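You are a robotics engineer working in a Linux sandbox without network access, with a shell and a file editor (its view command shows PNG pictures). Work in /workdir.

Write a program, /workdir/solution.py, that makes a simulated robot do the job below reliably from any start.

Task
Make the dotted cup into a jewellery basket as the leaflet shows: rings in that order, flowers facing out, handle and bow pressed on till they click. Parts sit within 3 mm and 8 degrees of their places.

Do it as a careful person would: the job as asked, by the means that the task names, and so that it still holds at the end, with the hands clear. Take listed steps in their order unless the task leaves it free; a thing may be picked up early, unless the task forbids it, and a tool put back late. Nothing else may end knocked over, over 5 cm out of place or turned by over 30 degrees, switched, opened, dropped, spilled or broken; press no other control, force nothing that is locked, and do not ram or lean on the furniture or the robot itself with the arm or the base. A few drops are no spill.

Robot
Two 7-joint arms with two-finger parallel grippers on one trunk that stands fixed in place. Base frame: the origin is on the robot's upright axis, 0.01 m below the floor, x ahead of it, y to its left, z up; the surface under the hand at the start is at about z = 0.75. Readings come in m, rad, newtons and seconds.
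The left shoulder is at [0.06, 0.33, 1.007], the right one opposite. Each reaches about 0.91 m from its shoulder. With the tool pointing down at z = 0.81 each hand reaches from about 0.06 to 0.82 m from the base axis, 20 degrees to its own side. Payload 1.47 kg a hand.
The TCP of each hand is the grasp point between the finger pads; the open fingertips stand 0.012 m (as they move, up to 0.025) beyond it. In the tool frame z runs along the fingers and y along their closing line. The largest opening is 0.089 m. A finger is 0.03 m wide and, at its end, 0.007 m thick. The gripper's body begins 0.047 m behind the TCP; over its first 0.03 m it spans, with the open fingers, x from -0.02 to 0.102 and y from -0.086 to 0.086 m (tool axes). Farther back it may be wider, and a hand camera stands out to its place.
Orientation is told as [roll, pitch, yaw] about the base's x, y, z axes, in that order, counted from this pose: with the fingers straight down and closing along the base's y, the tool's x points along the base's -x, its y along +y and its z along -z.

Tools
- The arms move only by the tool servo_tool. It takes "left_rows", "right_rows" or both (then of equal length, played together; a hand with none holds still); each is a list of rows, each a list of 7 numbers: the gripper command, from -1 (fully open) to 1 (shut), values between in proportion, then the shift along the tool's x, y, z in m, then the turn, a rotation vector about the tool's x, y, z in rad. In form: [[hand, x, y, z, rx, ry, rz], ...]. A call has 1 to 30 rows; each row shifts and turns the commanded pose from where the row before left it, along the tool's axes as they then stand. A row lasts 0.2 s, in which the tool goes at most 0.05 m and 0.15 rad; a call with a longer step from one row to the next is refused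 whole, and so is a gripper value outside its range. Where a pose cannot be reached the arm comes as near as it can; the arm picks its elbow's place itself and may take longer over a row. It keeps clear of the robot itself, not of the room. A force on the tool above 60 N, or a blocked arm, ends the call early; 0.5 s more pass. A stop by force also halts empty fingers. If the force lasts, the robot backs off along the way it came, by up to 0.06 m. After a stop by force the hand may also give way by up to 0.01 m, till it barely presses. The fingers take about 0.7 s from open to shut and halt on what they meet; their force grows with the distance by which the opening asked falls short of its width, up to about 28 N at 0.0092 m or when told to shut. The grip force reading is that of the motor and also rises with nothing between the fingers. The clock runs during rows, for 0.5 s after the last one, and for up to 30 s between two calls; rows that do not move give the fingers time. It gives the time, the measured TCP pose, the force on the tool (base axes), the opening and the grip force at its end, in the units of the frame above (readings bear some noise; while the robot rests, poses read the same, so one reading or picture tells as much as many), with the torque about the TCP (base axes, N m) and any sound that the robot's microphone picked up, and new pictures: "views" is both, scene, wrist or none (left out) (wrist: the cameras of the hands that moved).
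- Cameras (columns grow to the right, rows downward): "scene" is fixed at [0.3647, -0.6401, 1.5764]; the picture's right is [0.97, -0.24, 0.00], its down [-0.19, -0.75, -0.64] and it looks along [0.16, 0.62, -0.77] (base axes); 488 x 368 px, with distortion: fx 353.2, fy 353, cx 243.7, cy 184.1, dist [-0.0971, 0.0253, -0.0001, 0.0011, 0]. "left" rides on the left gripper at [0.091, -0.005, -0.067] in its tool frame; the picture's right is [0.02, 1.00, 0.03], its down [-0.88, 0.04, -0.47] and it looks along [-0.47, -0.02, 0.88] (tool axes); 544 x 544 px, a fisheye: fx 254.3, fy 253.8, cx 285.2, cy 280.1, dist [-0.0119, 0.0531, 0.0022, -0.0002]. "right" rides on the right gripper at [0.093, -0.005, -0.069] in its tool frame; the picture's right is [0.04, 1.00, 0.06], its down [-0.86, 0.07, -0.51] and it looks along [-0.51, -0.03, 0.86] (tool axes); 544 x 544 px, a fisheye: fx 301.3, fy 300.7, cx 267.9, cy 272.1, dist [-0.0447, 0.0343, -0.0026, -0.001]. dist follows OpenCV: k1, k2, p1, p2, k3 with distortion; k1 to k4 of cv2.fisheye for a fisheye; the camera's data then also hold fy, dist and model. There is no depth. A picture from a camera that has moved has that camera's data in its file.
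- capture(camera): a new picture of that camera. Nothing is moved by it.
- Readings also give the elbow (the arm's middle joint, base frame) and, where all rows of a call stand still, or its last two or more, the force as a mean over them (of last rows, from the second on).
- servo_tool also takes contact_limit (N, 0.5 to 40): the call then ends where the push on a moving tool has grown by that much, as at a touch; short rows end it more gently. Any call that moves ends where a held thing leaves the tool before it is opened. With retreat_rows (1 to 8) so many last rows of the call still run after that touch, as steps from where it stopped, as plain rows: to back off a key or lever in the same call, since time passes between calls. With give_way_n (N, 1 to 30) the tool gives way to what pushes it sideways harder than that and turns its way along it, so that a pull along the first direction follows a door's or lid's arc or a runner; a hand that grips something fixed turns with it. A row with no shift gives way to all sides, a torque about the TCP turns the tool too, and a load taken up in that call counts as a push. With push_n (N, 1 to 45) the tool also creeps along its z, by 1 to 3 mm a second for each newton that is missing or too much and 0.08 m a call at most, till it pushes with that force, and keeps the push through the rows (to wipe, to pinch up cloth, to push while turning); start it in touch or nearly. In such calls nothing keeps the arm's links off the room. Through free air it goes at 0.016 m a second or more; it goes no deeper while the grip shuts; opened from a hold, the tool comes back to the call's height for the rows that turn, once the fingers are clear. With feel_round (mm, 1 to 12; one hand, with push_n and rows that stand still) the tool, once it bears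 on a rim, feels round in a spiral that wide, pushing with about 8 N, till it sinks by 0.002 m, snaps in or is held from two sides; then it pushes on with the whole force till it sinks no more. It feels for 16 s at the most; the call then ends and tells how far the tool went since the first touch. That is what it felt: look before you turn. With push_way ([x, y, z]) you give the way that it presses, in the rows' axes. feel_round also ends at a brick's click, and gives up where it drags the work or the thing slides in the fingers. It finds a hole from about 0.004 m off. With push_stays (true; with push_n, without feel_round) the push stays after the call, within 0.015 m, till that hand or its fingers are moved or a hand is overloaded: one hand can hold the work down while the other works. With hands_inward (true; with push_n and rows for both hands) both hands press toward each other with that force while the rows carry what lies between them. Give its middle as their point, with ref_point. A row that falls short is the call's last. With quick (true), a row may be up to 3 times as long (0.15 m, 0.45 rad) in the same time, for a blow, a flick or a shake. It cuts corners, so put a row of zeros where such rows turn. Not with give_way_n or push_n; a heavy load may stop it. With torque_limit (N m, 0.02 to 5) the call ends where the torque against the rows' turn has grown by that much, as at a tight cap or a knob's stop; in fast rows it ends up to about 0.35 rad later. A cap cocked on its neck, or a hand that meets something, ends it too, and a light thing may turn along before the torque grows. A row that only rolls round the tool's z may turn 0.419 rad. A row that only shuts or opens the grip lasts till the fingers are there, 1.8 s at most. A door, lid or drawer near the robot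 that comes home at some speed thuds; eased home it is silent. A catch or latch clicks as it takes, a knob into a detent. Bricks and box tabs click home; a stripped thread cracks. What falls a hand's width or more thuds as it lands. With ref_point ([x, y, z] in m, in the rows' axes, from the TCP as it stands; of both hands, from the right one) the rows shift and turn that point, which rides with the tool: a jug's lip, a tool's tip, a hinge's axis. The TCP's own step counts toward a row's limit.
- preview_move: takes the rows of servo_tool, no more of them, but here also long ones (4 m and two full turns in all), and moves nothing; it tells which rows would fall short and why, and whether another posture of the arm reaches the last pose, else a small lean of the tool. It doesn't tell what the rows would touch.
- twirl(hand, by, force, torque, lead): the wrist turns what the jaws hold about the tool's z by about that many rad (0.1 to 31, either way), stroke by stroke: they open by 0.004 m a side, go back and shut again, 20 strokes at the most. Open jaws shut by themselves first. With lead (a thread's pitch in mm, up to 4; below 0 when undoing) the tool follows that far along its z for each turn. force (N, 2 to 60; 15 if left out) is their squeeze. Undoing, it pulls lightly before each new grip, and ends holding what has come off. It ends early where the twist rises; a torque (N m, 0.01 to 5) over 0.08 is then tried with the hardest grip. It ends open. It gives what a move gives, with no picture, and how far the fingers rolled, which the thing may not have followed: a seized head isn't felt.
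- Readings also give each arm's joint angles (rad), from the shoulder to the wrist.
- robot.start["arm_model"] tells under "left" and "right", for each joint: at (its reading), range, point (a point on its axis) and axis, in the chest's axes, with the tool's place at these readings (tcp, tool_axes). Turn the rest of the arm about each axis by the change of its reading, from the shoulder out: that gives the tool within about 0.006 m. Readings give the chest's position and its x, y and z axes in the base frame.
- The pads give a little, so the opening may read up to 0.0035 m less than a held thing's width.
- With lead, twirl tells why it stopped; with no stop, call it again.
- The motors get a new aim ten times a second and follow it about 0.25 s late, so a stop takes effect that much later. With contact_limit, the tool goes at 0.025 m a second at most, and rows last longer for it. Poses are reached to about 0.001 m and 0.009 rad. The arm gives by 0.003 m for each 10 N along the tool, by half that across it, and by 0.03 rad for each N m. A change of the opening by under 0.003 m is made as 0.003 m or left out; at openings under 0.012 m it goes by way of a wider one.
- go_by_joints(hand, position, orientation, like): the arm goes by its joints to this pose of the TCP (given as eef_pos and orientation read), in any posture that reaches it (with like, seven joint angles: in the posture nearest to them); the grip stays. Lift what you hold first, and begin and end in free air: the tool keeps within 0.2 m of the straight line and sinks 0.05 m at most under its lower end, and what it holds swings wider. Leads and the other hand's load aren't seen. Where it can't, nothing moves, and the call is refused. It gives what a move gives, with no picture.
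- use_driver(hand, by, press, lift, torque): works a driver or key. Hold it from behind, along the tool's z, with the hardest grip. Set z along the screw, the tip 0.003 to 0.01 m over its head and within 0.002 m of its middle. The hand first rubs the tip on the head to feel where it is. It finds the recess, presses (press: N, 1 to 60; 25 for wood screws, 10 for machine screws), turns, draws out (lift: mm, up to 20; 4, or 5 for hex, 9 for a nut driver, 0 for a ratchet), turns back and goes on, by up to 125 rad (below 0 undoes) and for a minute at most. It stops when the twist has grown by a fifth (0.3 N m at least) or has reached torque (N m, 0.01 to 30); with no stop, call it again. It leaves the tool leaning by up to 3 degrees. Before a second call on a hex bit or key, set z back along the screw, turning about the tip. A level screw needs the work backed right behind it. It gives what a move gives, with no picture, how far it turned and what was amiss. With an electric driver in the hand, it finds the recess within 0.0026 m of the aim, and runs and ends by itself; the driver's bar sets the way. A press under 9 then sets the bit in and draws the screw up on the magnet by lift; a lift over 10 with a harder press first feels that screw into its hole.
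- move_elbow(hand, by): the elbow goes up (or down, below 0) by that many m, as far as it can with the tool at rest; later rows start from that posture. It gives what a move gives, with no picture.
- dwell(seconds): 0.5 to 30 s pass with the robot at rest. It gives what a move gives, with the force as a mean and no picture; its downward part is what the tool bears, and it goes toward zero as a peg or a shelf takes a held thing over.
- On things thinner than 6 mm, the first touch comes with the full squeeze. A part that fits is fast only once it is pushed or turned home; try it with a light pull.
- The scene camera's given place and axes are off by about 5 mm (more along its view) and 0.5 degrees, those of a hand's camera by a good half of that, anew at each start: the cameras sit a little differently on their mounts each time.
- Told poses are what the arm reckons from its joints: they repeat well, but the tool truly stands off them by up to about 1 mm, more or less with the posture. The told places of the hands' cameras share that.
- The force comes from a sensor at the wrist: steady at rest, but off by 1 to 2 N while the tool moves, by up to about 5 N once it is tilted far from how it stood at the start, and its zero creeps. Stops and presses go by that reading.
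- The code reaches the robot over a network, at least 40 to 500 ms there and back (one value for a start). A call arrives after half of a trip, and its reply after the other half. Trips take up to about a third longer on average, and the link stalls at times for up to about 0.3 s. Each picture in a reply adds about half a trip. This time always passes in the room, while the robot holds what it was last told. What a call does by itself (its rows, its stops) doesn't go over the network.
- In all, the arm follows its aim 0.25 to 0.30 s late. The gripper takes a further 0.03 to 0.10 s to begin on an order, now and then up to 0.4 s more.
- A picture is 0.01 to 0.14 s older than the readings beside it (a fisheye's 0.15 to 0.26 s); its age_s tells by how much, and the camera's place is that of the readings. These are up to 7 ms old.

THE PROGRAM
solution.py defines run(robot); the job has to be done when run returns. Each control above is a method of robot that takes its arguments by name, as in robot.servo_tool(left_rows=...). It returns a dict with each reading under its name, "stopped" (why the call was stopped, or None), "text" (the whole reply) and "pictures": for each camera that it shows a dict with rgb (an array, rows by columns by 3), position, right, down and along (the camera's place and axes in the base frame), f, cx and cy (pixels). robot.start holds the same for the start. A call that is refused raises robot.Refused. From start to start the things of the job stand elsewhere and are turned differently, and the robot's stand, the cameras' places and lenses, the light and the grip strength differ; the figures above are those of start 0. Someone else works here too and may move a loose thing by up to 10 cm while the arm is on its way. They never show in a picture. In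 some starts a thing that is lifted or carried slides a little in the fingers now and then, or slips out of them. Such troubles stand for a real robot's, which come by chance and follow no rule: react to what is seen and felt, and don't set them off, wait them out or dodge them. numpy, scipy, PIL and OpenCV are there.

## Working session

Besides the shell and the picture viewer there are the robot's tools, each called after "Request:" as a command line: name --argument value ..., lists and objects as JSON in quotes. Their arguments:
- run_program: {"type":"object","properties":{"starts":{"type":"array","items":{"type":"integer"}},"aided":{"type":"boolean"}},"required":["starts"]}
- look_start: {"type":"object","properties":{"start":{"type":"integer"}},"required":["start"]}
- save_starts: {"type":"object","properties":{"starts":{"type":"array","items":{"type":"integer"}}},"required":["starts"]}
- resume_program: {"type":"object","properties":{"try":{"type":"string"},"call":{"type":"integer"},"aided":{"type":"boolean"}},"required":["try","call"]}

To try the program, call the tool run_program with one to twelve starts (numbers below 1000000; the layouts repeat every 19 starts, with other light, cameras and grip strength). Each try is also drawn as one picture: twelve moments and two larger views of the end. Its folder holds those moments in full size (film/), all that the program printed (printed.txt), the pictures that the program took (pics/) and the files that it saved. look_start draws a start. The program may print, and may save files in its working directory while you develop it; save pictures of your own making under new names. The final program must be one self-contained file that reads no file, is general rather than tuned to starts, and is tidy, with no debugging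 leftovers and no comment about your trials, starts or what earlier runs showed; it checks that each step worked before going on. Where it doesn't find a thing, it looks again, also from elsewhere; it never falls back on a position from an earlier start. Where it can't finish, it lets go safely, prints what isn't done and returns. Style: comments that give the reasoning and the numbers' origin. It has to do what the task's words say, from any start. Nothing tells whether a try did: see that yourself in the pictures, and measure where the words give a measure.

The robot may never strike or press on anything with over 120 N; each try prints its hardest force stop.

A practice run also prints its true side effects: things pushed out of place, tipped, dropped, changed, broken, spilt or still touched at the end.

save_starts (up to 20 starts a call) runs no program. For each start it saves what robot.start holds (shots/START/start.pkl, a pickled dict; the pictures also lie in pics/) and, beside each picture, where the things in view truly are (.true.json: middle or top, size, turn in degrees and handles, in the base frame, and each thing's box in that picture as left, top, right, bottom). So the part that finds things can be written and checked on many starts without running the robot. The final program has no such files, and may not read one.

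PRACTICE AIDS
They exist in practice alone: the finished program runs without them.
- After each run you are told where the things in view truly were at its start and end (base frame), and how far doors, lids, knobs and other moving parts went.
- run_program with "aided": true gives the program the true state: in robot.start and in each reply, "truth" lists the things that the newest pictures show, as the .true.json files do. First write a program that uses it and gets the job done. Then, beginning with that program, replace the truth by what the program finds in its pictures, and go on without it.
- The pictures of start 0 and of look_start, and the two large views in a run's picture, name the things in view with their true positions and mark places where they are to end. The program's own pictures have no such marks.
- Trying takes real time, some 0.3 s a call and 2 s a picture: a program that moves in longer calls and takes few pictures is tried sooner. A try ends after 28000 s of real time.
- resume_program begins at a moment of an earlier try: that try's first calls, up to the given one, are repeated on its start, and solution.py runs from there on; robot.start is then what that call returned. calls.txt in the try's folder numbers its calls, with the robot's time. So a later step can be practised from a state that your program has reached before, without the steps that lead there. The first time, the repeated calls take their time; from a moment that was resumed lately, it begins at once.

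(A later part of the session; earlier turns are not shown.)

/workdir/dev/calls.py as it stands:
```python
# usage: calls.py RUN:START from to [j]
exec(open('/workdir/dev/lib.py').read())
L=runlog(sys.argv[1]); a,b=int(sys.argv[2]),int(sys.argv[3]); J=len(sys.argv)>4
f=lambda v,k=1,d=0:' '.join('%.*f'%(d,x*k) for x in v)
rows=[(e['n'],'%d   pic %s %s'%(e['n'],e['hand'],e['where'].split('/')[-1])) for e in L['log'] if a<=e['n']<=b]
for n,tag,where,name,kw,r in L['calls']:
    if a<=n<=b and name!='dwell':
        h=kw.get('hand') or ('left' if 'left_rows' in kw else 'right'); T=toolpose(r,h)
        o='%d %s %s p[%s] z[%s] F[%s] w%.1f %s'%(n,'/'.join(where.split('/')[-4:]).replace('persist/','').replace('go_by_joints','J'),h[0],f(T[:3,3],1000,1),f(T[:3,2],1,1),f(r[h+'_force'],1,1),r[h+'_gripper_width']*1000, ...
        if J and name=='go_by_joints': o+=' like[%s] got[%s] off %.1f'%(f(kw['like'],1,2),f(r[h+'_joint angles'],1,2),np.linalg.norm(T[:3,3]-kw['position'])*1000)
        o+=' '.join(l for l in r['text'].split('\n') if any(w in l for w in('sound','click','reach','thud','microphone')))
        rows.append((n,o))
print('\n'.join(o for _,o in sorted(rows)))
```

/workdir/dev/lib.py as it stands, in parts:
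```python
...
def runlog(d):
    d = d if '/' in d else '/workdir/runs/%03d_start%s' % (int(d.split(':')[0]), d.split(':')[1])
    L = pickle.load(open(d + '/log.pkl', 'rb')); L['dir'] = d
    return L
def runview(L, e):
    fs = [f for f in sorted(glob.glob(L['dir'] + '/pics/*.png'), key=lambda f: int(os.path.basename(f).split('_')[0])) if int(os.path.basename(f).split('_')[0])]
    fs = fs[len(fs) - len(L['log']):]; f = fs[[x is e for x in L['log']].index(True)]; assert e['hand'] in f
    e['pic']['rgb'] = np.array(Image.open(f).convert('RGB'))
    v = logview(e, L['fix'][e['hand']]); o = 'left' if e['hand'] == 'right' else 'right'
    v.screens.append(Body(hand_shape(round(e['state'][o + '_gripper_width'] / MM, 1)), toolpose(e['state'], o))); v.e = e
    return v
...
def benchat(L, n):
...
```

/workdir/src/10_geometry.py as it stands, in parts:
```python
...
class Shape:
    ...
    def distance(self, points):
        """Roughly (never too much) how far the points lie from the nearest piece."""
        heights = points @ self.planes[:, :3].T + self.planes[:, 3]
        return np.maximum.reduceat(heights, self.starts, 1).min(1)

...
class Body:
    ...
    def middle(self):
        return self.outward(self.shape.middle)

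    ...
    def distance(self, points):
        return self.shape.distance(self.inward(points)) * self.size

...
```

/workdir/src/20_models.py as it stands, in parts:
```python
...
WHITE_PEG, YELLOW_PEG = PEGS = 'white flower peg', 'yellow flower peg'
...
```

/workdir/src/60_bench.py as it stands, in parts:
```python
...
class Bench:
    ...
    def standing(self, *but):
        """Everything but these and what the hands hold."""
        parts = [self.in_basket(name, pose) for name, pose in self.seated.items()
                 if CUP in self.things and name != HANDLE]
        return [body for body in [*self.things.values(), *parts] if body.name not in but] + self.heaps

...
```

View /workdir/tmp/a.png

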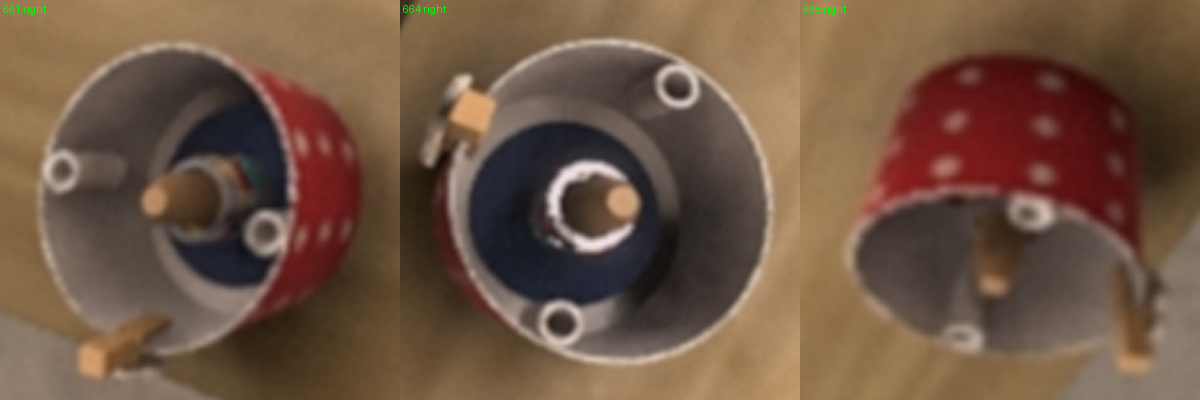

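```bash
cd /workdir && python3 dev/calls.py 33:333 650 656 | cut -c1-230; python3 - <<'E'
exec(open('/workdir/dev/lib.py').read())
L=runlog('33:333'); last=None
for e in L['log']:
    t=e['truth'].get(YELLOW_PEG)
    if e['n']>640 and t is not last: print(e['n'],t['centre'],t['tilt'],end='; '); last=t
ims=[Image.open(sorted(glob.glob(L['dir']+'/film/*'))[-1]).convert('RGB')]+[Image.fromarray(runview(L,e).raw) for e in L['log'] if e['n'] in (661,664)]
W=Image.new('RGB',(1600,480)); x=0
for im in ims: im=im.resize((im.width*480//im.height,480)); W.paste(im,(x,0)); x+=im.width
W.save('tmp/a.png')
L=runlog('33:338'); b=benchat(L,82); print([(o.name,np.round(o.middle[:2],2),round(o.radius,2),round(o.match,2)) for o in b.standing() if o.distance(np.array([[0.38,0,b.table]]))[0]<0.15])
E
```

```text
650 pick_up/take/rise/line r p[403.5 -228.1 806.9] z[0.5 -0.5 -0.7] F[-1.1 -0.6 1.1] w8.0 
652   pic right take
653 install/bring/rise/line r p[403.4 -228.0 845.7] z[0.5 -0.5 -0.7] F[-1.1 -0.7 0.9] w8.0 
654 bring/go/travel/J r p[414.9 -148.5 845.1] z[0.5 -0.3 -0.8] F[-1.2 -0.2 1.4] w0.0 stopped (right hand): the held thing left the tool; the commanded pose is now the measured one
656 draw_back/park/travel/J r p[411.5 -318.0 935.8] z[0.2 -0.4 -0.9] F[-0.7 -0.3 0.8] w0.0 
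641 [0.417, -0.241, 0.743] 90; 645 [0.417, -0.241, 0.743] 90; 652 [0.417, -0.241, 0.784] 91; 661 [0.067, -0.172, 0.052] 90; 664 [0.067, -0.172, 0.052] 90; 668 [0.067, -0.172, 0.052] 90; 672 [0.067, -0.172, 0.052] 90; 675 [0.067, -0.172, 0.052] 90; 679 [0.067, -0.172, 0.052] 90; 683 [0.067, -0.172, 0.052] 90; 686 [0.067, -0.172, 0.052] 90; 691 [0.067, -0.172, 0.052] 90; 694 [0.067, -0.172, 0.052] 90; 698 [0.067, -0.172, 0.052] 90; 701 [0.067, -0.172, 0.052] 90; 706 [0.067, -0.172, 0.052] 90; 712 [0.067, -0.172, 0.052] 90; 715 [0.067, -0.172, 0.052] 90; 719 [0.067, -0.172, 0.052] 90; 723 [0.067, -0.172, 0.052] 90; 726 [0.067, -0.172, 0.052] 90; 731 [0.067, -0.172, 0.052] 90; 734 [0.067, -0.172, 0.052] 90; 738 [0.067, -0.172, 0.052] 90; 742 [0.067, -0.172, 0.052] 90; 745 [0.067, -0.172, 0.052] 90; 751 [0.067, -0.172, 0.052] 90; 754 [0.067, -0.172, 0.052] 90; 758 [0.067, -0.172, 0.052] 90; 763 [0.067, -0.172, 0.052] 90; 766 [0.067, -0.172, 0.052] 90; 770 [0.067, -0.172, 0.052] 90; 774 [0.067, -0.172, 0.052] 90; 777 [0.067, -0.172, 0.052] 90; 783 [0.067, -0.172, 0.052] 90; 786 [0.067, -0.172, 0.052] 90; 790 [0.067, -0.172, 0.052] 90; 794 [0.067, -0.172, 0.052] 90; 797 [0.067, -0.172, 0.052] 90; 802 [0.067, -0.172, 0.052] 90; 805 [0.067, -0.172, 0.052] 90; 809 [0.067, -0.172, 0.052] 90; 813 [0.067, -0.172, 0.052] 90; 818 [0.067, -0.172, 0.052] 90; 824 [0.067, -0.172, 0.052] 90; 827 [0.067, -0.172, 0.052] 90; 831 [0.067, -0.172, 0.052] 90; 835 [0.067, -0.172, 0.052] 90; 840 [0.067, -0.172, 0.052] 90; 847 [0.067, -0.172, 0.052] 90; 851 [0.067, -0.172, 0.052] 90; 856 [0.067, -0.172, 0.052] 90; 862 [0.067, -0.172, 0.052] 90; 865 [0.067, -0.172, 0.052] 90; 869 [0.067, -0.172, 0.052] 90; 873 [0.067, -0.172, 0.052] 90; 876 [0.067, -0.172, 0.052] 90; 882 [0.067, -0.172, 0.052] 90; 885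 [0.067, -0.172, 0.052] 90; 889 [0.067, -0.172, 0.052] 90; 893 [0.067, -0.172, 0.052] 90; 896 [0.067, -0.172, 0.052] 90; 901 [0.067, -0.172, 0.052] 90; 904 [0.067, -0.172, 0.052] 90; 908 [0.067, -0.172, 0.052] 90; 912 [0.067, -0.172, 0.052] 90; 915 [0.067, -0.172, 0.052] 90; 920 [0.067, -0.172, 0.052] 90; 923 [0.067, -0.172, 0.052] 90; 927 [0.067, -0.172, 0.052] 90; 930 [0.067, -0.172, 0.052] 90; 933 [0.067, -0.172, 0.052] 90; 938 [0.067, -0.172, 0.052] 90; 942 [0.067, -0.172, 0.052] 90; 947 [0.067, -0.172, 0.052] 90; 952 [0.067, -0.172, 0.052] 90; 955 [0.067, -0.172, 0.052] 90; 959 [0.067, -0.172, 0.052] 90; 962 [0.067, -0.172, 0.052] 90; 967 [0.067, -0.172, 0.052] 90; 973 [0.067, -0.172, 0.052] 90; 976 [0.067, -0.172, 0.052] 90; 980 [0.067, -0.172, 0.052] 90; 984 [0.067, -0.172, 0.052] 90; 987 [0.067, -0.172, 0.052] 90; 993 [0.067, -0.172, 0.052] 90; 996 [0.067, -0.172, 0.052] 90; 1000 [0.067, -0.172, 0.052] 90; 1004 [0.067, -0.172, 0.052] 90; 1007 [0.067, -0.172, 0.052] 90; 1013 [0.067, -0.172, 0.052] 90; 1016 [0.067, -0.172, 0.052] 90; 1020 [0.067, -0.172, 0.052] 90; 1024 [0.067, -0.172, 0.052] 90; 1027 [0.067, -0.172, 0.052] 90; 1033 [0.067, -0.172, 0.052] 90; 1037 [0.067, -0.172, 0.052] 90; 1042 [0.067, -0.172, 0.052] 90; 1047 [0.067, -0.172, 0.052] 90; 1050 [0.067, -0.172, 0.052] 90; 1054 [0.067, -0.172, 0.052] 90; 1058 [0.067, -0.172, 0.052] 90; 1063 [0.067, -0.172, 0.052] 90; 1069 [0.067, -0.172, 0.052] 90; 1072 [0.067, -0.172, 0.052] 90; 1076 [0.067, -0.172, 0.052] 90; 1079 [0.067, -0.172, 0.052] 90; 1084 [0.067, -0.172, 0.052] 90; 1090 [0.067, -0.172, 0.052] 90; 1093 [0.067, -0.172, 0.052] 90; 1097 [0.067, -0.172, 0.052] 90; 1101 [0.067, -0.172, 0.052] 90; 1104 [0.067, -0.172, 0.052] 90; 1109 [0.067, -0.172, 0.052] 90; 1112 [0.067, -0.172, 0.052] 90; 1116 [0.067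, -0.172, 0.052] 90; 1120 [0.067, -0.172, 0.052] 90; 1123 [0.067, -0.172, 0.052] 90; 1129 [0.067, -0.172, 0.052] 90; 1133 [0.067, -0.172, 0.052] 90; 1138 [0.067, -0.172, 0.052] 90; 1143 [0.067, -0.172, 0.052] 90; 1146 [0.067, -0.172, 0.052] 90; 1150 [0.067, -0.172, 0.052] 90; 1154 [0.067, -0.172, 0.052] 90; 1157 [0.067, -0.172, 0.052] 90; 1162 [0.067, -0.172, 0.052] 90; 1165 [0.067, -0.172, 0.052] 90; 1169 [0.067, -0.172, 0.052] 90; 1173 [0.067, -0.172, 0.052] 90; 1176 [0.067, -0.172, 0.052] 90; 1181 [0.067, -0.172, 0.052] 90; 1184 [0.067, -0.172, 0.052] 90; 1188 [0.067, -0.172, 0.052] 90; 1191 [0.067, -0.172, 0.052] 90; 1196 [0.067, -0.172, 0.052] 90; 1202 [0.067, -0.172, 0.052] 90; 1205 [0.067, -0.172, 0.052] 90; 1209 [0.067, -0.172, 0.052] 90; 1213 [0.067, -0.172, 0.052] 90; 1218 [0.067, -0.172, 0.052] 90; 1225 [0.067, -0.172, 0.052] 90; 1229 [0.067, -0.172, 0.052] 90; 1234 [0.067, -0.172, 0.052] 90; 1240 [0.067, -0.172, 0.052] 90; 1243 [0.067, -0.172, 0.052] 90; 1247 [0.067, -0.172, 0.052] 90; 1251 [0.067, -0.172, 0.052] 90; 1254 [0.067, -0.172, 0.052] 90; 1260 [0.067, -0.172, 0.052] 90; 1263 [0.067, -0.172, 0.052] 90; 1267 [0.067, -0.172, 0.052] 90; 1271 [0.067, -0.172, 0.052] 90; 1274 [0.067, -0.172, 0.052] 90; 1279 [0.067, -0.172, 0.052] 90; 1282 [0.067, -0.172, 0.052] 90; 1286 [0.067, -0.172, 0.052] 90; 1290 [0.067, -0.172, 0.052] 90; 1294 [0.067, -0.172, 0.052] 90; 1299 [0.067, -0.172, 0.052] 90; 1302 [0.067, -0.172, 0.052] 90; 1306 [0.067, -0.172, 0.052] 90; 1309 [0.067, -0.172, 0.052] 90; [('', array([0.34, 0.13]), np.float64(0.07), 0.0), ('', array([0.34, 0.05]), np.float64(0.07), 0.0)]
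```

View /workdir/tmp/a.png

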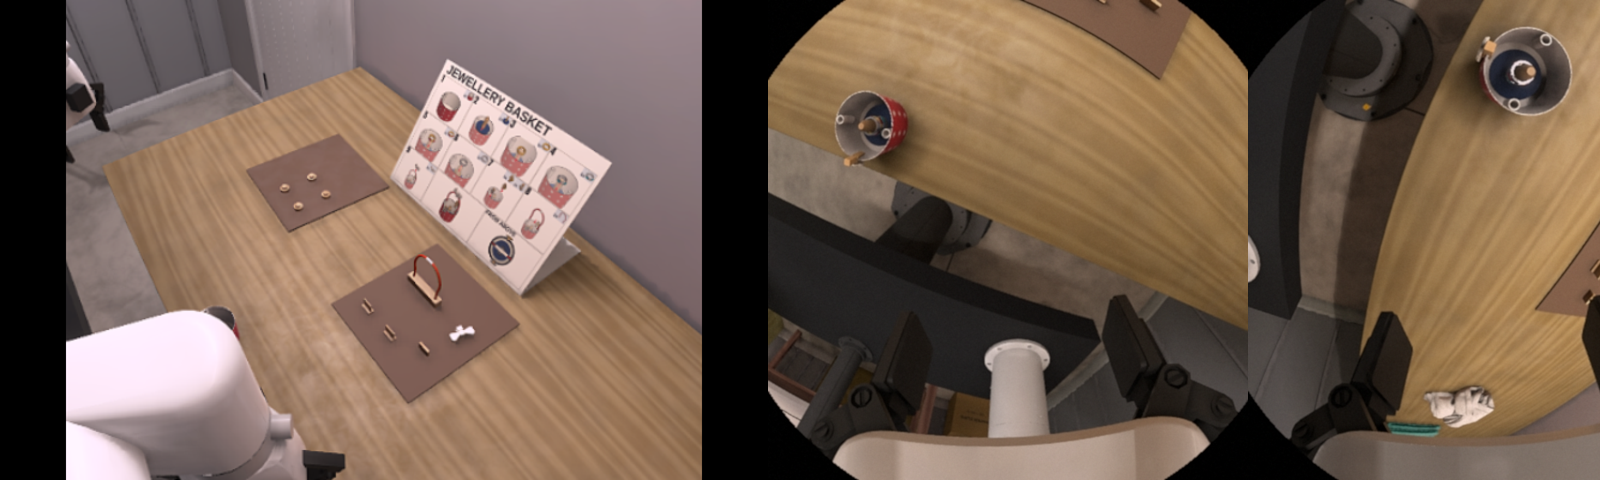

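```bash
cd /workdir && cat src/00_head.py src/10_geometry.py src/20_models.py
```

```text
"""Builds the jewellery basket: ring post, four rings, two flower pegs, handle and bow.

Seeing. There is no depth, so every thing has a model of convex pieces, whose edges are fitted to
several pictures of the hand cameras. The same models keep the arms clear of the things. The
cameras' true places on the hands, the table's height, the kit's size, the order of the rings and
the place of every thing are all measured anew.

Working. The cup is first stood where both hands reach it. Then, part by part, one hand brings the
part while the other hand's camera looks on from the side, so that part and cup are lined up in the
same pair of pictures. Handle and bow are pressed till the microphone hears them click. Each part
is looked at in its place before the next is taken.

Mishaps. Whatever doesn't look or feel as it should raises a Setback. The hands then draw back, what
is lost is looked for, and the step is done again from the state that is found.
"""
import collections
import contextlib
import functools
import itertools
import operator

import cv2
import numpy as np
from scipy.spatial import ConvexHull, cKDTree
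from scipy.spatial.transform import Rotation

MM, DEG = 1e-3, np.pi / 180
X, Y, Z = np.eye(3)
COST = operator.itemgetter(0)  # offers are sorted by the cost that leads them


def first(offers):
    return next(filter(None, offers), None)


# ---------------------------------------------------------------- poses (4 x 4 matrices)

def unit(v):
    v = np.asarray(v, float)
    return v / (np.linalg.norm(v, axis=-1, keepdims=True) + 1e-12)


def rigid(axes, place=(0, 0, 0)):
    pose = np.eye(4)
    pose[:3, :3], pose[:3, 3] = axes, place
    return pose


def shift(by):
    return rigid(np.eye(3), by)


def turn(rotvec):
    return rigid(cv2.Rodrigues(np.asarray(rotvec, float))[0])


def inverse(pose):
    return rigid(pose[:3, :3].T, -pose[:3, 3] @ pose[:3, :3])


def carry(pose, points):
    return np.asarray(points) @ pose[:3, :3].T + pose[:3, 3]


def rotvec(pose):
    return Rotation.from_matrix(pose[:3, :3]).as_rotvec()


def frame(z, x, place=(0, 0, 0)):
    """The pose with this z axis whose x axis comes nearest to the given one."""
    z = unit(z)
    y = unit(np.cross(z, x))
    return rigid(np.array([np.cross(y, z), y, z]).T, place)


def apart(a, b):
    """Distance and angle between two poses."""
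    cosine = (np.trace(a[:3, :3].T @ b[:3, :3]) - 1) / 2
    return np.linalg.norm(a[:3, 3] - b[:3, 3]), np.arccos(np.clip(cosine, -1, 1))


def heading(v):
    return np.arctan2(v[1], v[0])


def wrap(angle, period=2 * np.pi):
    return (angle + period / 2) % period - period / 2


# ---------------------------------------------------------------- shapes

# For each colour, a mix of log red, green and blue that is higher on it than on what is around.
TINGES = dict(white=(-0.6, 0, 1), black=(-1, 0, 0), red=(1, -1, 0), blue=(-1, 0, 1),
              yellow=(0, 1, -1), paper=(0, 0, 1), shiny=(0.5, 0.5, 0))


def box(x, y, z):
    """Corners of a box; each extent is (low, high), or one number for -n to n."""
    spans = [(-s, s) if np.isscalar(s) else s for s in (x, y, z)]
    return np.array(list(itertools.product(*spans)), float)


def circle(radius, z, at=(0, 0), count=24):
    a = np.arange(count) * 2 * np.pi / count
    return np.c_[at[0] + radius * np.cos(a), at[1] + radius * np.sin(a), np.full(count, z)]


def lathe(*profile, at=(0, 0), count=24):
    """Corners of a turned piece, from (radius, height) pairs."""
    return np.vstack([circle(r, z, at, count) for r, z in profile])


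def spread(a, b, gap):
    """Middles of pieces no longer than gap along the segments a-b, and each one's segment."""
    counts = np.ceil(np.linalg.norm(b - a, axis=1) / gap - 1e-9).astype(int)
    which = np.repeat(np.arange(len(a)), counts)
    along = (np.concatenate([np.arange(n) for n in counts]) + 0.5)[:, None]
    steps = (b - a)[which] / counts[which, None]
    return a[which] + along * steps, steps, which


class Piece:
    """A convex piece, given by its corners in mm. One that isn't drawn only hides and blocks."""

    def __init__(self, corners, colour='', drawn=True):
        self.corners, self.colour, self.drawn = corners * MM, colour, drawn
        self.hull = ConvexHull(self.corners)
        self.planes = np.unique(self.hull.equations.round(6), axis=0)

    def bare(self, rows, pieces):
        """Leaves out the points that are buried in other pieces, or on a seam within one colour."""
        for other in pieces:
            if other is not self and other.drawn:
                outside = (rows[:, 0] @ other.planes[:, :3].T + other.planes[:, 3]).max(1)
                rows = rows[outside > (0.02 if other.colour == self.colour else -0.02) * MM]
        return rows

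    def edges(self, gap):
        """Bits of edge: middle, extent, the normals of the two faces, the way out, the tinge."""
        hull, normals = self.hull, self.hull.equations[:, :3]
        face, side = np.nonzero(hull.neighbors > np.arange(len(normals))[:, None])
        one, other = normals[face], normals[hull.neighbors[face, side]]
        real = (one * other).sum(1) < 0.9999
        ends = [self.corners[hull.simplices[face, (side + k) % 3]][real] for k in (1, 2)]
        points, steps, which = spread(*ends, gap)
        one, other = one[real][which], other[real][which]
        tinge = np.broadcast_to(TINGES.get(self.colour, 0), points.shape)
        return np.stack([points, steps, one, other, one + other, tinge], 1)

    def skin(self, gap):
        """Points strewn over the faces, with their normals."""
        a, b, c = self.corners[self.hull.simplices].transpose(1, 0, 2)
        area = np.cumsum(np.linalg.norm(np.cross(b - a, c - a), axis=1)) / 2
        k = np.arange(int(area[-1] / gap ** 2) + 1) + 0.5
        face = np.searchsorted(area, k / len(k) * area[-1])
        u, v = np.sqrt(k * 0.7549 % 1)[:, None], (k * 0.5698 % 1)[:, None]  # an even sequence
        points = a[face] * (1 - u) + b[face] * u * (1 - v) + c[face] * u * v
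        return np.stack([points, self.hull.equations[face, :3]], 1)


def brim(radius, z, colour, hole, at=(0, 0), count=24):
    """The edge of a level round face, or of a hole in one, in the form of Piece.edges."""
    points = circle(radius, z, at, count) * MM
    out = circle(1, 0, count=count)
    fields = (points, np.cross(Z, out) * radius * MM * 2 * np.pi / count, Z, 0,
              -out if hole else out, TINGES.get(colour, 0))
    return np.stack([np.broadcast_to(field, points.shape) for field in fields], 1)


class Shape:
    """A union of convex pieces: what the cameras look for and the planner keeps clear of."""

    def __init__(self, pieces, marks=(), gap=1.5 * MM):
        self.pieces, self.planes = pieces, np.vstack([p.planes for p in pieces])
        self.starts = np.cumsum([0] + [len(p.planes) for p in pieces[:-1]])
        self.corners = np.vstack([p.corners for p in pieces])
        self.middle = (self.corners.min(0) + self.corners.max(0)) / 2
        self.radius = np.linalg.norm(self.corners - self.middle, axis=1).max()
        edges, skin, colours = list(marks), [], []
        for piece in pieces:
            if piece.drawn:
                edges.append(piece.bare(piece.edges(gap), pieces))
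            skin.append(piece.bare(piece.skin(gap if piece.drawn else 2 * gap), pieces))
            colours += [piece.colour] * len(skin[-1])
        self.edges, self.skin, self.colours = np.vstack(edges), np.vstack(skin), np.array(colours)
        # Faces that meet at under 50 degrees are facets of a round surface: no line shows there.
        self.sharp = (self.edges[:, 2] * self.edges[:, 3]).sum(1) < np.cos(50 * DEG)
        self.cloud = np.vstack([self.corners, self.skin[::3, 0]])
        self.core = self.skin[::5, 0] - 1.2 * MM * self.skin[::5, 1]

    def distance(self, points):
        """Roughly (never too much) how far the points lie from the nearest piece."""
        heights = points @ self.planes[:, :3].T + self.planes[:, 3]
        return np.maximum.reduceat(heights, self.starts, 1).min(1)

    def hides(self, points, eye, margin):
        """Which of the lines from the points to the eye pass through a piece grown by margin."""
        planes = self.planes.astype(np.float32)
        heights = points.astype(np.float32) @ planes[:, :3].T + (planes[:, 3] - np.float32(margin))
        climb = (eye - points).astype(np.float32) @ planes[:, :3].T
        crossing = -heights / np.where(climb == 0, np.float32(1e-12), climb)
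        enter = np.maximum.reduceat(np.where(climb < 0, crossing, 0), self.starts, 1)
        leave = np.minimum.reduceat(np.where(climb >= 0, crossing, 1), self.starts, 1)
        return ((np.maximum(enter, 0) < leave) & (leave < 1)).any(1)


class Body:
    """A shape of some size at some pose in the base frame."""

    def __init__(self, shape, pose, size=1.0, name=''):
        self.shape, self.pose, self.size, self.name = shape, pose, size, name
        self.match = 0.0  # how well it agreed with the pictures in which it was found

    def at(self, pose):
        return Body(self.shape, pose, self.size, self.name)

    def outward(self, points):
        return carry(self.pose, np.asarray(points) * self.size)

    def inward(self, points):
        return carry(inverse(self.pose), points) / self.size

    @property
    def middle(self):
        return self.outward(self.shape.middle)

    @property
    def radius(self):
        return self.shape.radius * self.size

    @property
    def bottom(self):
        return self.outward(self.shape.corners)[:, 2].min()

    def distance(self, points):
        return self.shape.distance(self.inward(points)) * self.size

    def hides(self, points, eye, margin):
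        rays, middle = unit(points - eye), self.middle - eye
        near = middle @ middle - (rays @ middle) ** 2 < (self.radius + 2 * MM) ** 2
        hidden = np.zeros(len(points), bool)
        if near.any():
            hidden[near] = self.shape.hides(self.inward(points[near]), self.inward(eye), margin)
        return hidden


# ---------------------------------------------------------------- the things, in mm
# Measured in close-up pictures. The whole kit shares one size factor near 1, which is read off
# the cup. Every part has z up as it sits in the finished basket, and x along the handle.

CUP_HEIGHT, CUP_RADIUS, CUP_FOOT, CUP_WALL, CUP_FLOOR = 50.8, 39.0, 34.2, 1.2, 4.8
SOCKET_AT, SOCKET_RADIUS, SOCKET_BORE, SOCKET_DEPTH = 32.45, 5.15, 3.7, 21.0
POST_HEIGHT, POST_RADIUS, DISC_HEIGHT, DISC_RADIUS = 48.0, 7.0, 4.0, 26.8
RING_HEIGHT, RING_RADIUS, RING_BORE = 6.0, 11.2, 8.8
PEG_LENGTH, PEG_SLOT = 32.0, 16.2
ROD_RADIUS, HANDLE_HEIGHT, CLIP_DEPTH = 2.35, 88.1, 5.5  # the last two up to the rod's middle
KNOT_HEIGHT, BOARD_HEIGHT, STUD_HEIGHT = 18.3, 5.0, 13.0
# Fixed on the two boards: studs for the rings on one; the handle's block and three fins on the other.
STUDS = [(0, -10), (70, -10), (0, -80), (70, -80)]
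BLOCK, FINS = (-40, 30), [(60, -50), (0, -80), (-70, -80)]
SHEET = shift(Z * 4) @ turn(-X * 30 * DEG)  # the leaflet leans back
# Where on the sheet steps 3 to 6 each show their ring in a small box.
ICONS = [(90.5, 0, 262), (191, 0, 262), (-111.5, 0, 174.3), (-10.5, 0, 174.3)]


def cup_shape(*handle):
    outside = np.array([[CUP_FOOT, 0], [CUP_RADIUS, CUP_HEIGHT]])
    wall = lathe(*outside, *outside - (CUP_WALL, 0)).reshape(4, 24, 3)
    pieces = [Piece(wall[:, [k - 1, k]].reshape(-1, 3), drawn=False) for k in range(24)]
    pieces.append(Piece(lathe((CUP_FOOT - 0.5, 0), (CUP_FOOT - 0.5, CUP_FLOOR)), drawn=False))
    # The red outside gives the outline, all but the rim, whose top is white.
    outline = Piece(lathe(*outside, count=72), 'red').edges(3 * MM)
    marks = [outline[outline[:, 0, 2] < (CUP_HEIGHT - 0.1) * MM],
             brim(CUP_RADIUS, CUP_HEIGHT, 'white', False, count=72),
             brim(CUP_RADIUS - CUP_WALL, CUP_HEIGHT, 'white', True, count=72)]
    for at in ((-SOCKET_AT, 0), (SOCKET_AT, 0)):
        pieces.append(Piece(lathe((3.5, 25), (SOCKET_RADIUS, CUP_HEIGHT), at=at, count=8), drawn=False))
        marks += [brim(SOCKET_RADIUS, CUP_HEIGHT, 'white', False, at, 16),
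                  brim(SOCKET_BORE, CUP_HEIGHT, 'white', True, at, 16)]
    # Ten columns of three dots, one column behind each socket: they tell the cup's turn from any side.
    dot = brim(3.3, 0, 'white', False, count=8)
    for column, z in itertools.product(range(10), (7.6, 25, 42.3)):
        at = (np.interp(z, *outside.T[::-1]) * MM, 0, z * MM)
        pose = turn(Z * column * 36 * DEG) @ frame(X - 0.095 * Z, Y, at)
        marks.append(np.concatenate([carry(pose, dot[:, :1]), dot[:, 1:5] @ pose[:3, :3].T, dot[:, 5:]], 1))
    pieces += [Piece(p.corners / MM + Z * (CUP_HEIGHT - SOCKET_DEPTH), p.colour) for p in handle]
    return Shape(pieces, marks, 3 * MM)


def post_shape():
    disc = lathe((DISC_RADIUS, 0), (DISC_RADIUS, DISC_HEIGHT), count=48)
    stem = lathe((POST_RADIUS, DISC_HEIGHT), (POST_RADIUS, 40), (3.5, POST_HEIGHT))
    return Shape([Piece(disc, 'blue'), Piece(stem, 'wood')], gap=2 * MM)


def ring_shape(top_only=False):
    band = Piece(lathe((RING_RADIUS, 0), (RING_RADIUS, RING_HEIGHT), count=32), drawn=not top_only)
    brims = [brim(radius, RING_HEIGHT, 'shiny' * top_only, radius == RING_BORE, count=32)
             for radius in (RING_BORE, RING_RADIUS)[:1 + top_only]]
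    return Shape([band], brims, 2.3 * MM)


def slab(discs, back, front, bevel=0.0, count=12):
    """Corners of a plate in the x-z plane that spans the discs (x, z, radius)."""
    layers = [lathe((r - bevel, back), (r, back + bevel), (r, front - bevel), (r - bevel, front),
                    at=(x, z), count=count) for x, z, r in discs]
    return np.vstack(layers)[:, [0, 2, 1]]


def prongs(half_width, gap, mouth, outside, lead, length, colour):
    """The two sides of a slot that opens downward; gap, mouth and outside are half widths."""
    one = np.vstack([box(half_width, (gap, outside), (lead, length)),
                     box(half_width, (mouth, outside), (0, lead))])
    return [Piece(one * (1, side, 1), colour) for side in (-1, 1)]


def peg_shape(colour):
    """The origin is in the mouth of the slot, and the flower faces along y."""
    petals = [slab([(x, z, 4.2)], 3.8, 6.6) for x, z, _ in circle(6.9, 0, (0, 14.2), 6)]
    return Shape([Piece(box(3.85, 3.7, (PEG_SLOT, PEG_LENGTH)), 'wood'),
                  *prongs(4.05, 1.4, 3.2, 3.8, 3, PEG_SLOT, 'wood'),
                  *[Piece(petal, colour) for petal in petals],
                  Piece(slab([(0, 14.2, 3.3)], 3.8, 7.6), drawn=False)], gap=1.4 * MM)


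def handle_shape():
    """The origin lies between the tips of the legs; the middle two lengths are the white band."""
    half = np.array([(SOCKET_AT, 0, 1), (SOCKET_AT, 0, 29), (33.3, 0, 34), (34.7, 0, 40),
                     (35.8, 0, 46), (35.9, 0, 52), (34.5, 0, 60), (31.7, 0, 67.5), (27.9, 0, 74.6),
                     (22.5, 0, 80.8), (15.5, 0, 85.2), (7.7, 0, 87.3), (0, 0, HANDLE_HEIGHT)])
    line = np.vstack([half, half[-2::-1] * (-1, 1, 1)])
    ways = unit(np.diff(line, axis=0))
    ways = np.vstack([ways[:1], ways[1:] + ways[:-1], ways[-1:]])
    hoops = [carry(frame(way, Y, at), circle(ROD_RADIUS, 0, count=12)) for at, way in zip(line, ways)]
    return Shape([Piece(np.vstack(pair), 'band' if np.vstack(pair)[:, 2].mean() > 87 else 'red')
                  for pair in zip(hoops, hoops[1:])], gap=2.5 * MM)


def bow_shape(colour):
    """The origin is in the mouth of the clip."""
    wing = slab([(18.4, 18.5, 4.5), (18.4, 10.5, 4.5), (2, 14.5, 1.9)], -4.05, 4.05, 1, 16)
    knot = slab([(x, z, 2) for x in (-3, 3) for z in (10, KNOT_HEIGHT - 2)], -5.2, 5.2, 1.2, 16)
    return Shape([Piece(corners, colour) for corners in (wing, wing * (-1, 1, 1), knot)]
                 + prongs(5.05, 2.85, 4.15, 5.55, 4.3, 8, colour), gap=1.4 * MM)


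def board_shape(*fittings):
    plate = Piece(box(120, 130, (0, BOARD_HEIGHT)), 'board')
    return Shape([plate] + [Piece(corners + (*at, BOARD_HEIGHT), 'wood')
                            for corners, places in fittings for at in places], gap=3 * MM)


def leaflet_shape():
    """The origin is under the middle of the sheet's lower edge; y points away from the reader."""
    across, up = np.meshgrid(np.linspace(-210, 210, 9), np.linspace(2, 302, 7))
    sheet = carry(SHEET, [(u, v, w) for u, w in zip(across.flat, up.flat) for v in (0, 0.3)])
    stand = np.vstack([sheet + (0, 1, -1), box(210, (1, 193), (0, 1))])
    return Shape([Piece(sheet), Piece(stand * (0.99, 1, 0.99), drawn=False)], gap=10 * MM)


def fingertip(opening):
    """How far the fingertips stand beyond the TCP; the fingers swing on links of 55 mm."""
    return np.sqrt((55 * MM) ** 2 - (opening / 2 - 8.94 * MM) ** 2) - 30.04 * MM


def rounded(half, y, z, radius):
    """A plate across x and z whose two far corners are rounded."""
    arc = [(half - radius + radius * np.cos(a), z[1] - radius + radius * np.sin(a))
           for a in np.linspace(0, np.pi / 2, 4)] + [(half, z[0])]
    return np.array([(side * u, level, v) for u, v in arc for side in (-1, 1) for level in y])


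@functools.lru_cache(None)
def hand_shape(opening_mm):
    """The gripper in its tool frame. Only pads, plates and bosses are exact enough to be drawn."""
    finger = [(rounded(14.6, (0, 1.5), (-38.2, -0.8), 2.7), True),
              (rounded(16.7, (1.5, 6.45), (-39, 0), 4.5), True),
              (rounded(9, (6.45, 13.1), (-41, -9.7), 4), True),
              (np.vstack([box(17.5, (4, 17), (-53, -39.5)), box(14, (20, 32), (-68, -55))]), False),
              (box(14, (20, 63 - 0.24 * opening_mm), (-85, -55)), False)]
    place = (0, 0.503 * opening_mm, fingertip(opening_mm * MM) / MM)
    pieces = [Piece((corners + place) * (1, side, 1), 'black', drawn)
              for corners, drawn in finger for side in (-1, 1)]
    housing = np.vstack([box(25, 50, (-48, -47)), box(38, 53, (-150, -110))])
    plug = box((-55, 0), 18, (-127, -88))
    camera = np.vstack([box((74, 112), 19, (-106, -80)), box((80, 105), 19, (-80, -58))])
    return Shape(pieces + [Piece(c, drawn=False) for c in (housing, plug, camera)], gap=3 * MM)


CUP, POST, HANDLE, BOW, LEAFLET = 'cup', 'ring post', 'handle', 'bow', 'leaflet'
WHITE_PEG, YELLOW_PEG = PEGS = 'white flower peg', 'yellow flower peg'
RINGS = 'gold ring', 'silver ring', 'red stone ring', 'blue stone ring'
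RING_BOARD, TRIM_BOARD = BOARDS = 'ring board', 'trim board'
SHAPES = {CUP: cup_shape(), POST: post_shape(), HANDLE: handle_shape(), BOW: bow_shape('white'),
          WHITE_PEG: peg_shape('white'), YELLOW_PEG: peg_shape('yellow'),
          **dict.fromkeys(RINGS, ring_shape()), LEAFLET: leaflet_shape(),
          RING_BOARD: board_shape((lathe((RING_RADIUS, 0), (RING_RADIUS, 8)), STUDS),
                                  (lathe((6, 8), (6, 13)), STUDS)),
          TRIM_BOARD: board_shape((box(42, 8, (0, 16)), [BLOCK]), (box(12, 2.2, (0, 15.7)), FINS[:1]),
                                  (box(12, 6, (0, 3.6)), FINS[1:]), (box(12, 1, (3.6, 21.7)), FINS[1:]))}
# Held up or on the basket, the pale parts show their shaded sides: their colour is no guide then.
ALOFT = {**SHAPES, BOW: bow_shape(''), **dict.fromkeys(PEGS, peg_shape(''))}
CUP_WITH_HANDLE, RING_TOP = cup_shape(*SHAPES[HANDLE].pieces), ring_shape(top_only=True)
```

```bash
cd /workdir && cat src/30_vision.py
```

```text
# ---------------------------------------------------------------- pictures

def blur(image, by):
    return cv2.GaussianBlur(image, (0, 0), by)


def shows_colour(body, normals):
    """The light comes from above: the sides of the small white parts are as dark as anything."""
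    return (normals @ body.pose[2, :3] > 0.4) | (body.name not in (WHITE_PEG, BOW))


class View:
    """A picture of a hand camera (a fisheye), with the camera's pose and the picture's edges."""

    def __init__(self, picture, fix=np.eye(4), screens=()):
        told = frame(picture['along'], picture['right'], picture['position'])
        self.pose, self.screens = told @ fix, list(screens)
        self.focal = np.array([picture['f'], picture['fy']])
        self.centre = np.array([picture['cx'], picture['cy']])
        self.lens = np.r_[np.asarray(picture['dist'])[::-1], 1]
        self.raw = np.ascontiguousarray(picture['rgb'], np.uint8)
        self.rgb = blur(self.raw, 0.6)

    @property
    def eye(self):
        return self.pose[:3, 3]

    def slopes(self):
        """The colours' slopes to the right and downward, and the level they are set against.

        All are in 32nds of a grey level, as Scharr's filter gives them, and whole to save memory.
        """
        rgb = blur(np.float32(self.raw), 0.6)
        maps = cv2.Scharr(rgb, -1, 1, 0), cv2.Scharr(rgb, -1, 0, 1), 32 * (blur(rgb, 3) + 30)
        return [np.int16(image.round()) for image in maps]

    def grain(self):
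        """Which way the edges run, as cosine and sine of twice the angle; near 0 where none is."""
        right, down = (slope / np.float32(self.slopes[2]) for slope in self.slopes[:2])
        uu, vv, uv = (right ** 2).sum(2), (down ** 2).sum(2), (right * down).sum(2)
        norm = cv2.dilate(uu + vv, np.ones((5, 5))) + 0.03 ** 2
        return blur(np.dstack([(uu - vv) / norm, 2 * uv / norm]), 0.8)

    def bustle(self):
        """How strongly edges cross nearby: high on small things, low on wood grain and long edges."""
        right, down = (slope / np.float32(self.slopes[2]) for slope in self.slopes[:2])
        uu, vv, uv = (blur(a.sum(2), 3) for a in (right ** 2, down ** 2, right * down))
        weaker = (uu + vv - np.hypot(uu - vv, 2 * uv)) / 2
        return np.sqrt(np.maximum(weaker - np.median(weaker), 0))

    def tinge(self, colour, pixels):
        return np.log(self.sample(self.rgb, pixels) + 12.0) @ TINGES[colour]

    def project(self, points):
        q = carry(inverse(self.pose), points)
        across = np.hypot(q[..., 0], q[..., 1]) + 1e-12
        angle = np.minimum(np.arctan2(across, q[..., 2]), 1.5)
        stretch = angle * np.polyval(self.lens, angle ** 2) / across
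        return q[..., :2] * stretch[..., None] * self.focal + self.centre

    def rays(self, pixels):
        flat = (np.asarray(pixels, float) - self.centre) / self.focal
        angles = np.linspace(0, 1.5, 300)
        angle = np.interp(np.linalg.norm(flat, axis=-1, keepdims=True),
                          angles * np.polyval(self.lens, angles ** 2), angles)
        return np.concatenate([unit(flat) * np.sin(angle), np.cos(angle)], -1) @ self.pose[:3, :3].T

    def inside(self, pixels, rim=4):
        """Within the frame and within the lens's circle, whose radius is 0.59 of the frame."""
        side = self.raw.shape[0]
        off = np.abs(pixels - side / 2)
        return (off.max(-1) < side / 2 - rim) & (np.linalg.norm(off, axis=-1) < 0.56 * side - rim)

    @staticmethod
    def sample(image, pixels):
        grid = np.asarray(pixels, np.float32)
        out = grid if not grid.size else cv2.remap(image, grid.reshape(len(grid), -1, 2), None, cv2.INTER_LINEAR)
        return out.reshape(grid.shape[:-1] + image.shape[2:])

    def clear(self, points, body, others):
        """Which of the body's points can be seen."""
        seen = self.inside(self.project(points))
        for other in dict.fromkeys([body, *others, *self.screens]):
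            margin = -0.15 * MM if other is body else 0.3 * MM
            seen[seen] = ~other.hides(points[seen], self.eye, margin)
        return seen

    def unexplained(self, bodies):
        """A mask of the picture without the hands and these bodies."""
        mask = self.inside(np.indices(self.raw.shape[:2]).T).astype(np.float32, 'C')
        for body in [*bodies, *self.screens]:
            for piece in body.shape.pieces:
                corners = body.outward(piece.corners)
                if piece.colour != 'board' and ((corners - self.eye) @ self.pose[:3, 2]).max() > 0.03:
                    cv2.fillConvexPoly(mask, cv2.convexHull(self.project(corners).astype(np.int32)), 0)
        return cv2.erode(mask, np.ones((7, 7)))

    def outline(self, body, others=()):
        """The body's visible edges: points, pixels, outward normals, lengths in pixels, tinges."""
        edges = body.shape.edges
        facing = np.einsum('nkd,nd->nk', edges[:, 2:4], body.inward(self.eye) - edges[:, 0]) > 0
        rim = facing[:, 0] != facing[:, 1]
        keep = np.nonzero(rim | (facing[:, 0] & body.shape.sharp))[0]
        keep = keep[self.clear(body.outward(edges[keep, 0]), body, others)]
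        edges, rim = edges[keep], rim[keep]
        points = body.outward(edges[:, 0])
        pixels = self.project(points)
        along = self.project(body.outward(edges[:, 0] + edges[:, 1])) - pixels
        out = self.project(body.outward(edges[:, 0] + edges[:, 4] * 0.1 * MM)) - pixels
        normals = unit(along)[:, ::-1] * (1, -1)
        normals *= np.sign((normals * out).sum(1, keepdims=True))
        # A crease between two faces in view often shows faintly or not at all: it counts half.
        lengths = np.linalg.norm(along, axis=1) * np.where(rim, 1, 0.5)
        faces = np.where(facing[keep, :1], edges[:, 2], edges[:, 3])
        return points, pixels, normals, lengths, edges[:, 5] * (rim & shows_colour(body, faces))[:, None]

    def nearest_edges(self, pixels, normals, tinges, reach):
        """How far along each normal the likeliest edge of the picture lies, and how clear it is."""
        steps = np.arange(-np.ceil(2 * reach) - 1, np.ceil(2 * reach) + 1.1, 0.5)
        line = pixels[:, None] + steps[:, None] * normals[:, None]
        level = self.sample(self.slopes[2], pixels)[:, None]
        right, down = (self.sample(slope, line) / level for slope in self.slopes[:2])
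        u, v = normals.T[..., None, None]
        across, along = right * u + down * v, right * v - down * u
        slope = np.sqrt(np.maximum((across ** 2).sum(2) - 2 * (along ** 2).sum(2), 0))
        before, at, after = slope[:, :-4], slope[:, 2:-2], slope[:, 4:]
        peak = (at >= slope[:, 1:-3]) & (at > slope[:, 3:-1]) & (at > before) & (at > after)
        wrong_way = (across[:, 2:-2] * tinges[:, None]).sum(2) > 0
        clearness = peak * at ** 2 / (at ** 2 + 0.03 ** 2) * np.where(wrong_way, 0.1, 1)
        best = (clearness * at ** 0.3 * np.exp(-0.5 * (steps[2:-2] / reach) ** 2)).argmax(1)
        before, at, after, clearness = (a[np.arange(len(best)), best]
                                        for a in (before, at, after, clearness))
        bend = np.maximum(2 * at - before - after, 1e-6)
        return steps[best + 2] + np.clip((after - before) / (2 * bend), -0.5, 0.5), clearness


def fit(views, loose, fixed=(), slack=0.3 * MM, mount=None, reaches=(4, 3, 2, 1.5, 1, 1)):
    """Moves bodies till their edges lie on those of the pictures; gives each one's matched share.

    loose maps each body to the ways in which it may be off (see leeway). Each picture may have
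    been taken about slack away from its told place, as the arm stands off its readings. With
    mount, a leeway in the camera's axes, the camera is moved on its bracket as well, and the
    hand's own fingers serve as landmarks.
    """
    bodies = list(loose)
    ways = list(loose.values()) + [leeway(slack, 0)] * len(views)
    ways.append(leeway(0, 0) if mount is None else mount)
    ends = np.cumsum([0] + [way.shape[1] for way in ways])
    # Each way as a map from all the unknowns, which are in units of their expected spread.
    ways = [np.pad(way, ((0, 0), (a, ends[-1] - b))) for way, a, b in zip(ways, ends, ends[1:])]
    body_ways, view_ways, mount_way = dict(zip(bodies, ways)), ways[len(bodies):-1], ways[-1]
    total, shares = np.zeros(ends[-1]), np.zeros(len(bodies) + 1)
    for reach in reaches:
        found = []
        for view, view_way in zip(views, view_ways):
            for number, body in enumerate(bodies + ([] if mount is None else view.screens[:1])):
                points, pixels, normals, length, tinges = view.outline(body, bodies + list(fixed))
                if not len(points):
                    continue
                moved = view.project(points[:, None] + 1e-5 * np.eye(3)) - pixels[:, None]
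                pull = np.einsum('nkd,nd->nk', moved, normals) / 1e-5
                axes, arm = view.pose[:3, :3], points - body.middle
                rows = -pull @ view_way[:3]
                rows -= np.c_[pull @ axes, np.cross(points - view.eye, pull) @ axes] @ mount_way[:6]
                if body in loose:
                    rows += np.c_[pull, np.cross(arm, pull), (arm * pull).sum(1)] @ body_ways[body]
                found.append((rows, *view.nearest_edges(pixels, normals, tinges, reach), length,
                              np.full(len(rows), number)))
        if not found:
            break
        rows, gaps, clearness, lengths, owners = (np.concatenate(a) for a in zip(*found))
        step = np.zeros(len(total))
        for _ in range(4):
            # Each 8 px of edge is taken as one reading good to half a pixel; strays fade out.
            trust = clearness * lengths / 2 * (reach / (reach ** 2 + (gaps - rows @ step) ** 2)) ** 2
            step = np.linalg.solve((rows.T * trust) @ rows + np.eye(len(total)),
                                   rows.T @ (trust * gaps) - total)
        total += step
        for body, way in body_ways.items():
            by, middle = way @ step, body.middle
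            body.pose, body.size = turn(by[3:6]) @ body.pose, body.size * (1 + by[6])
            body.pose = shift(middle + by[:3] - body.middle) @ body.pose
        by = mount_way @ step
        for view, way in zip(views, view_ways):
            view.pose = shift(way[:3] @ step) @ view.pose @ shift(by[:3]) @ turn(by[3:6])
        matched = clearness * lengths * np.exp(-0.5 * (gaps - rows @ step) ** 2)
        shares = (np.bincount(owners, matched, len(shares))
                  / (np.bincount(owners, lengths, len(shares)) + 5))
    for view, way in zip(views, view_ways):
        view.off = way[:3] @ total
        view.pose = shift(-view.off) @ view.pose
    return shares


def leeway(place, angle, size=0.0, axes=np.eye(4)):
    """How far a body may be off along and about the given axes, and in size: one column each."""
    ways = np.diag(np.r_[np.broadcast_to(place, 3), np.broadcast_to(angle, 3), size])
    ways[:3], ways[3:6] = axes[:3, :3] @ ways[:3], axes[:3, :3] @ ways[3:6]
    return ways[:, ways.any(0)]
```

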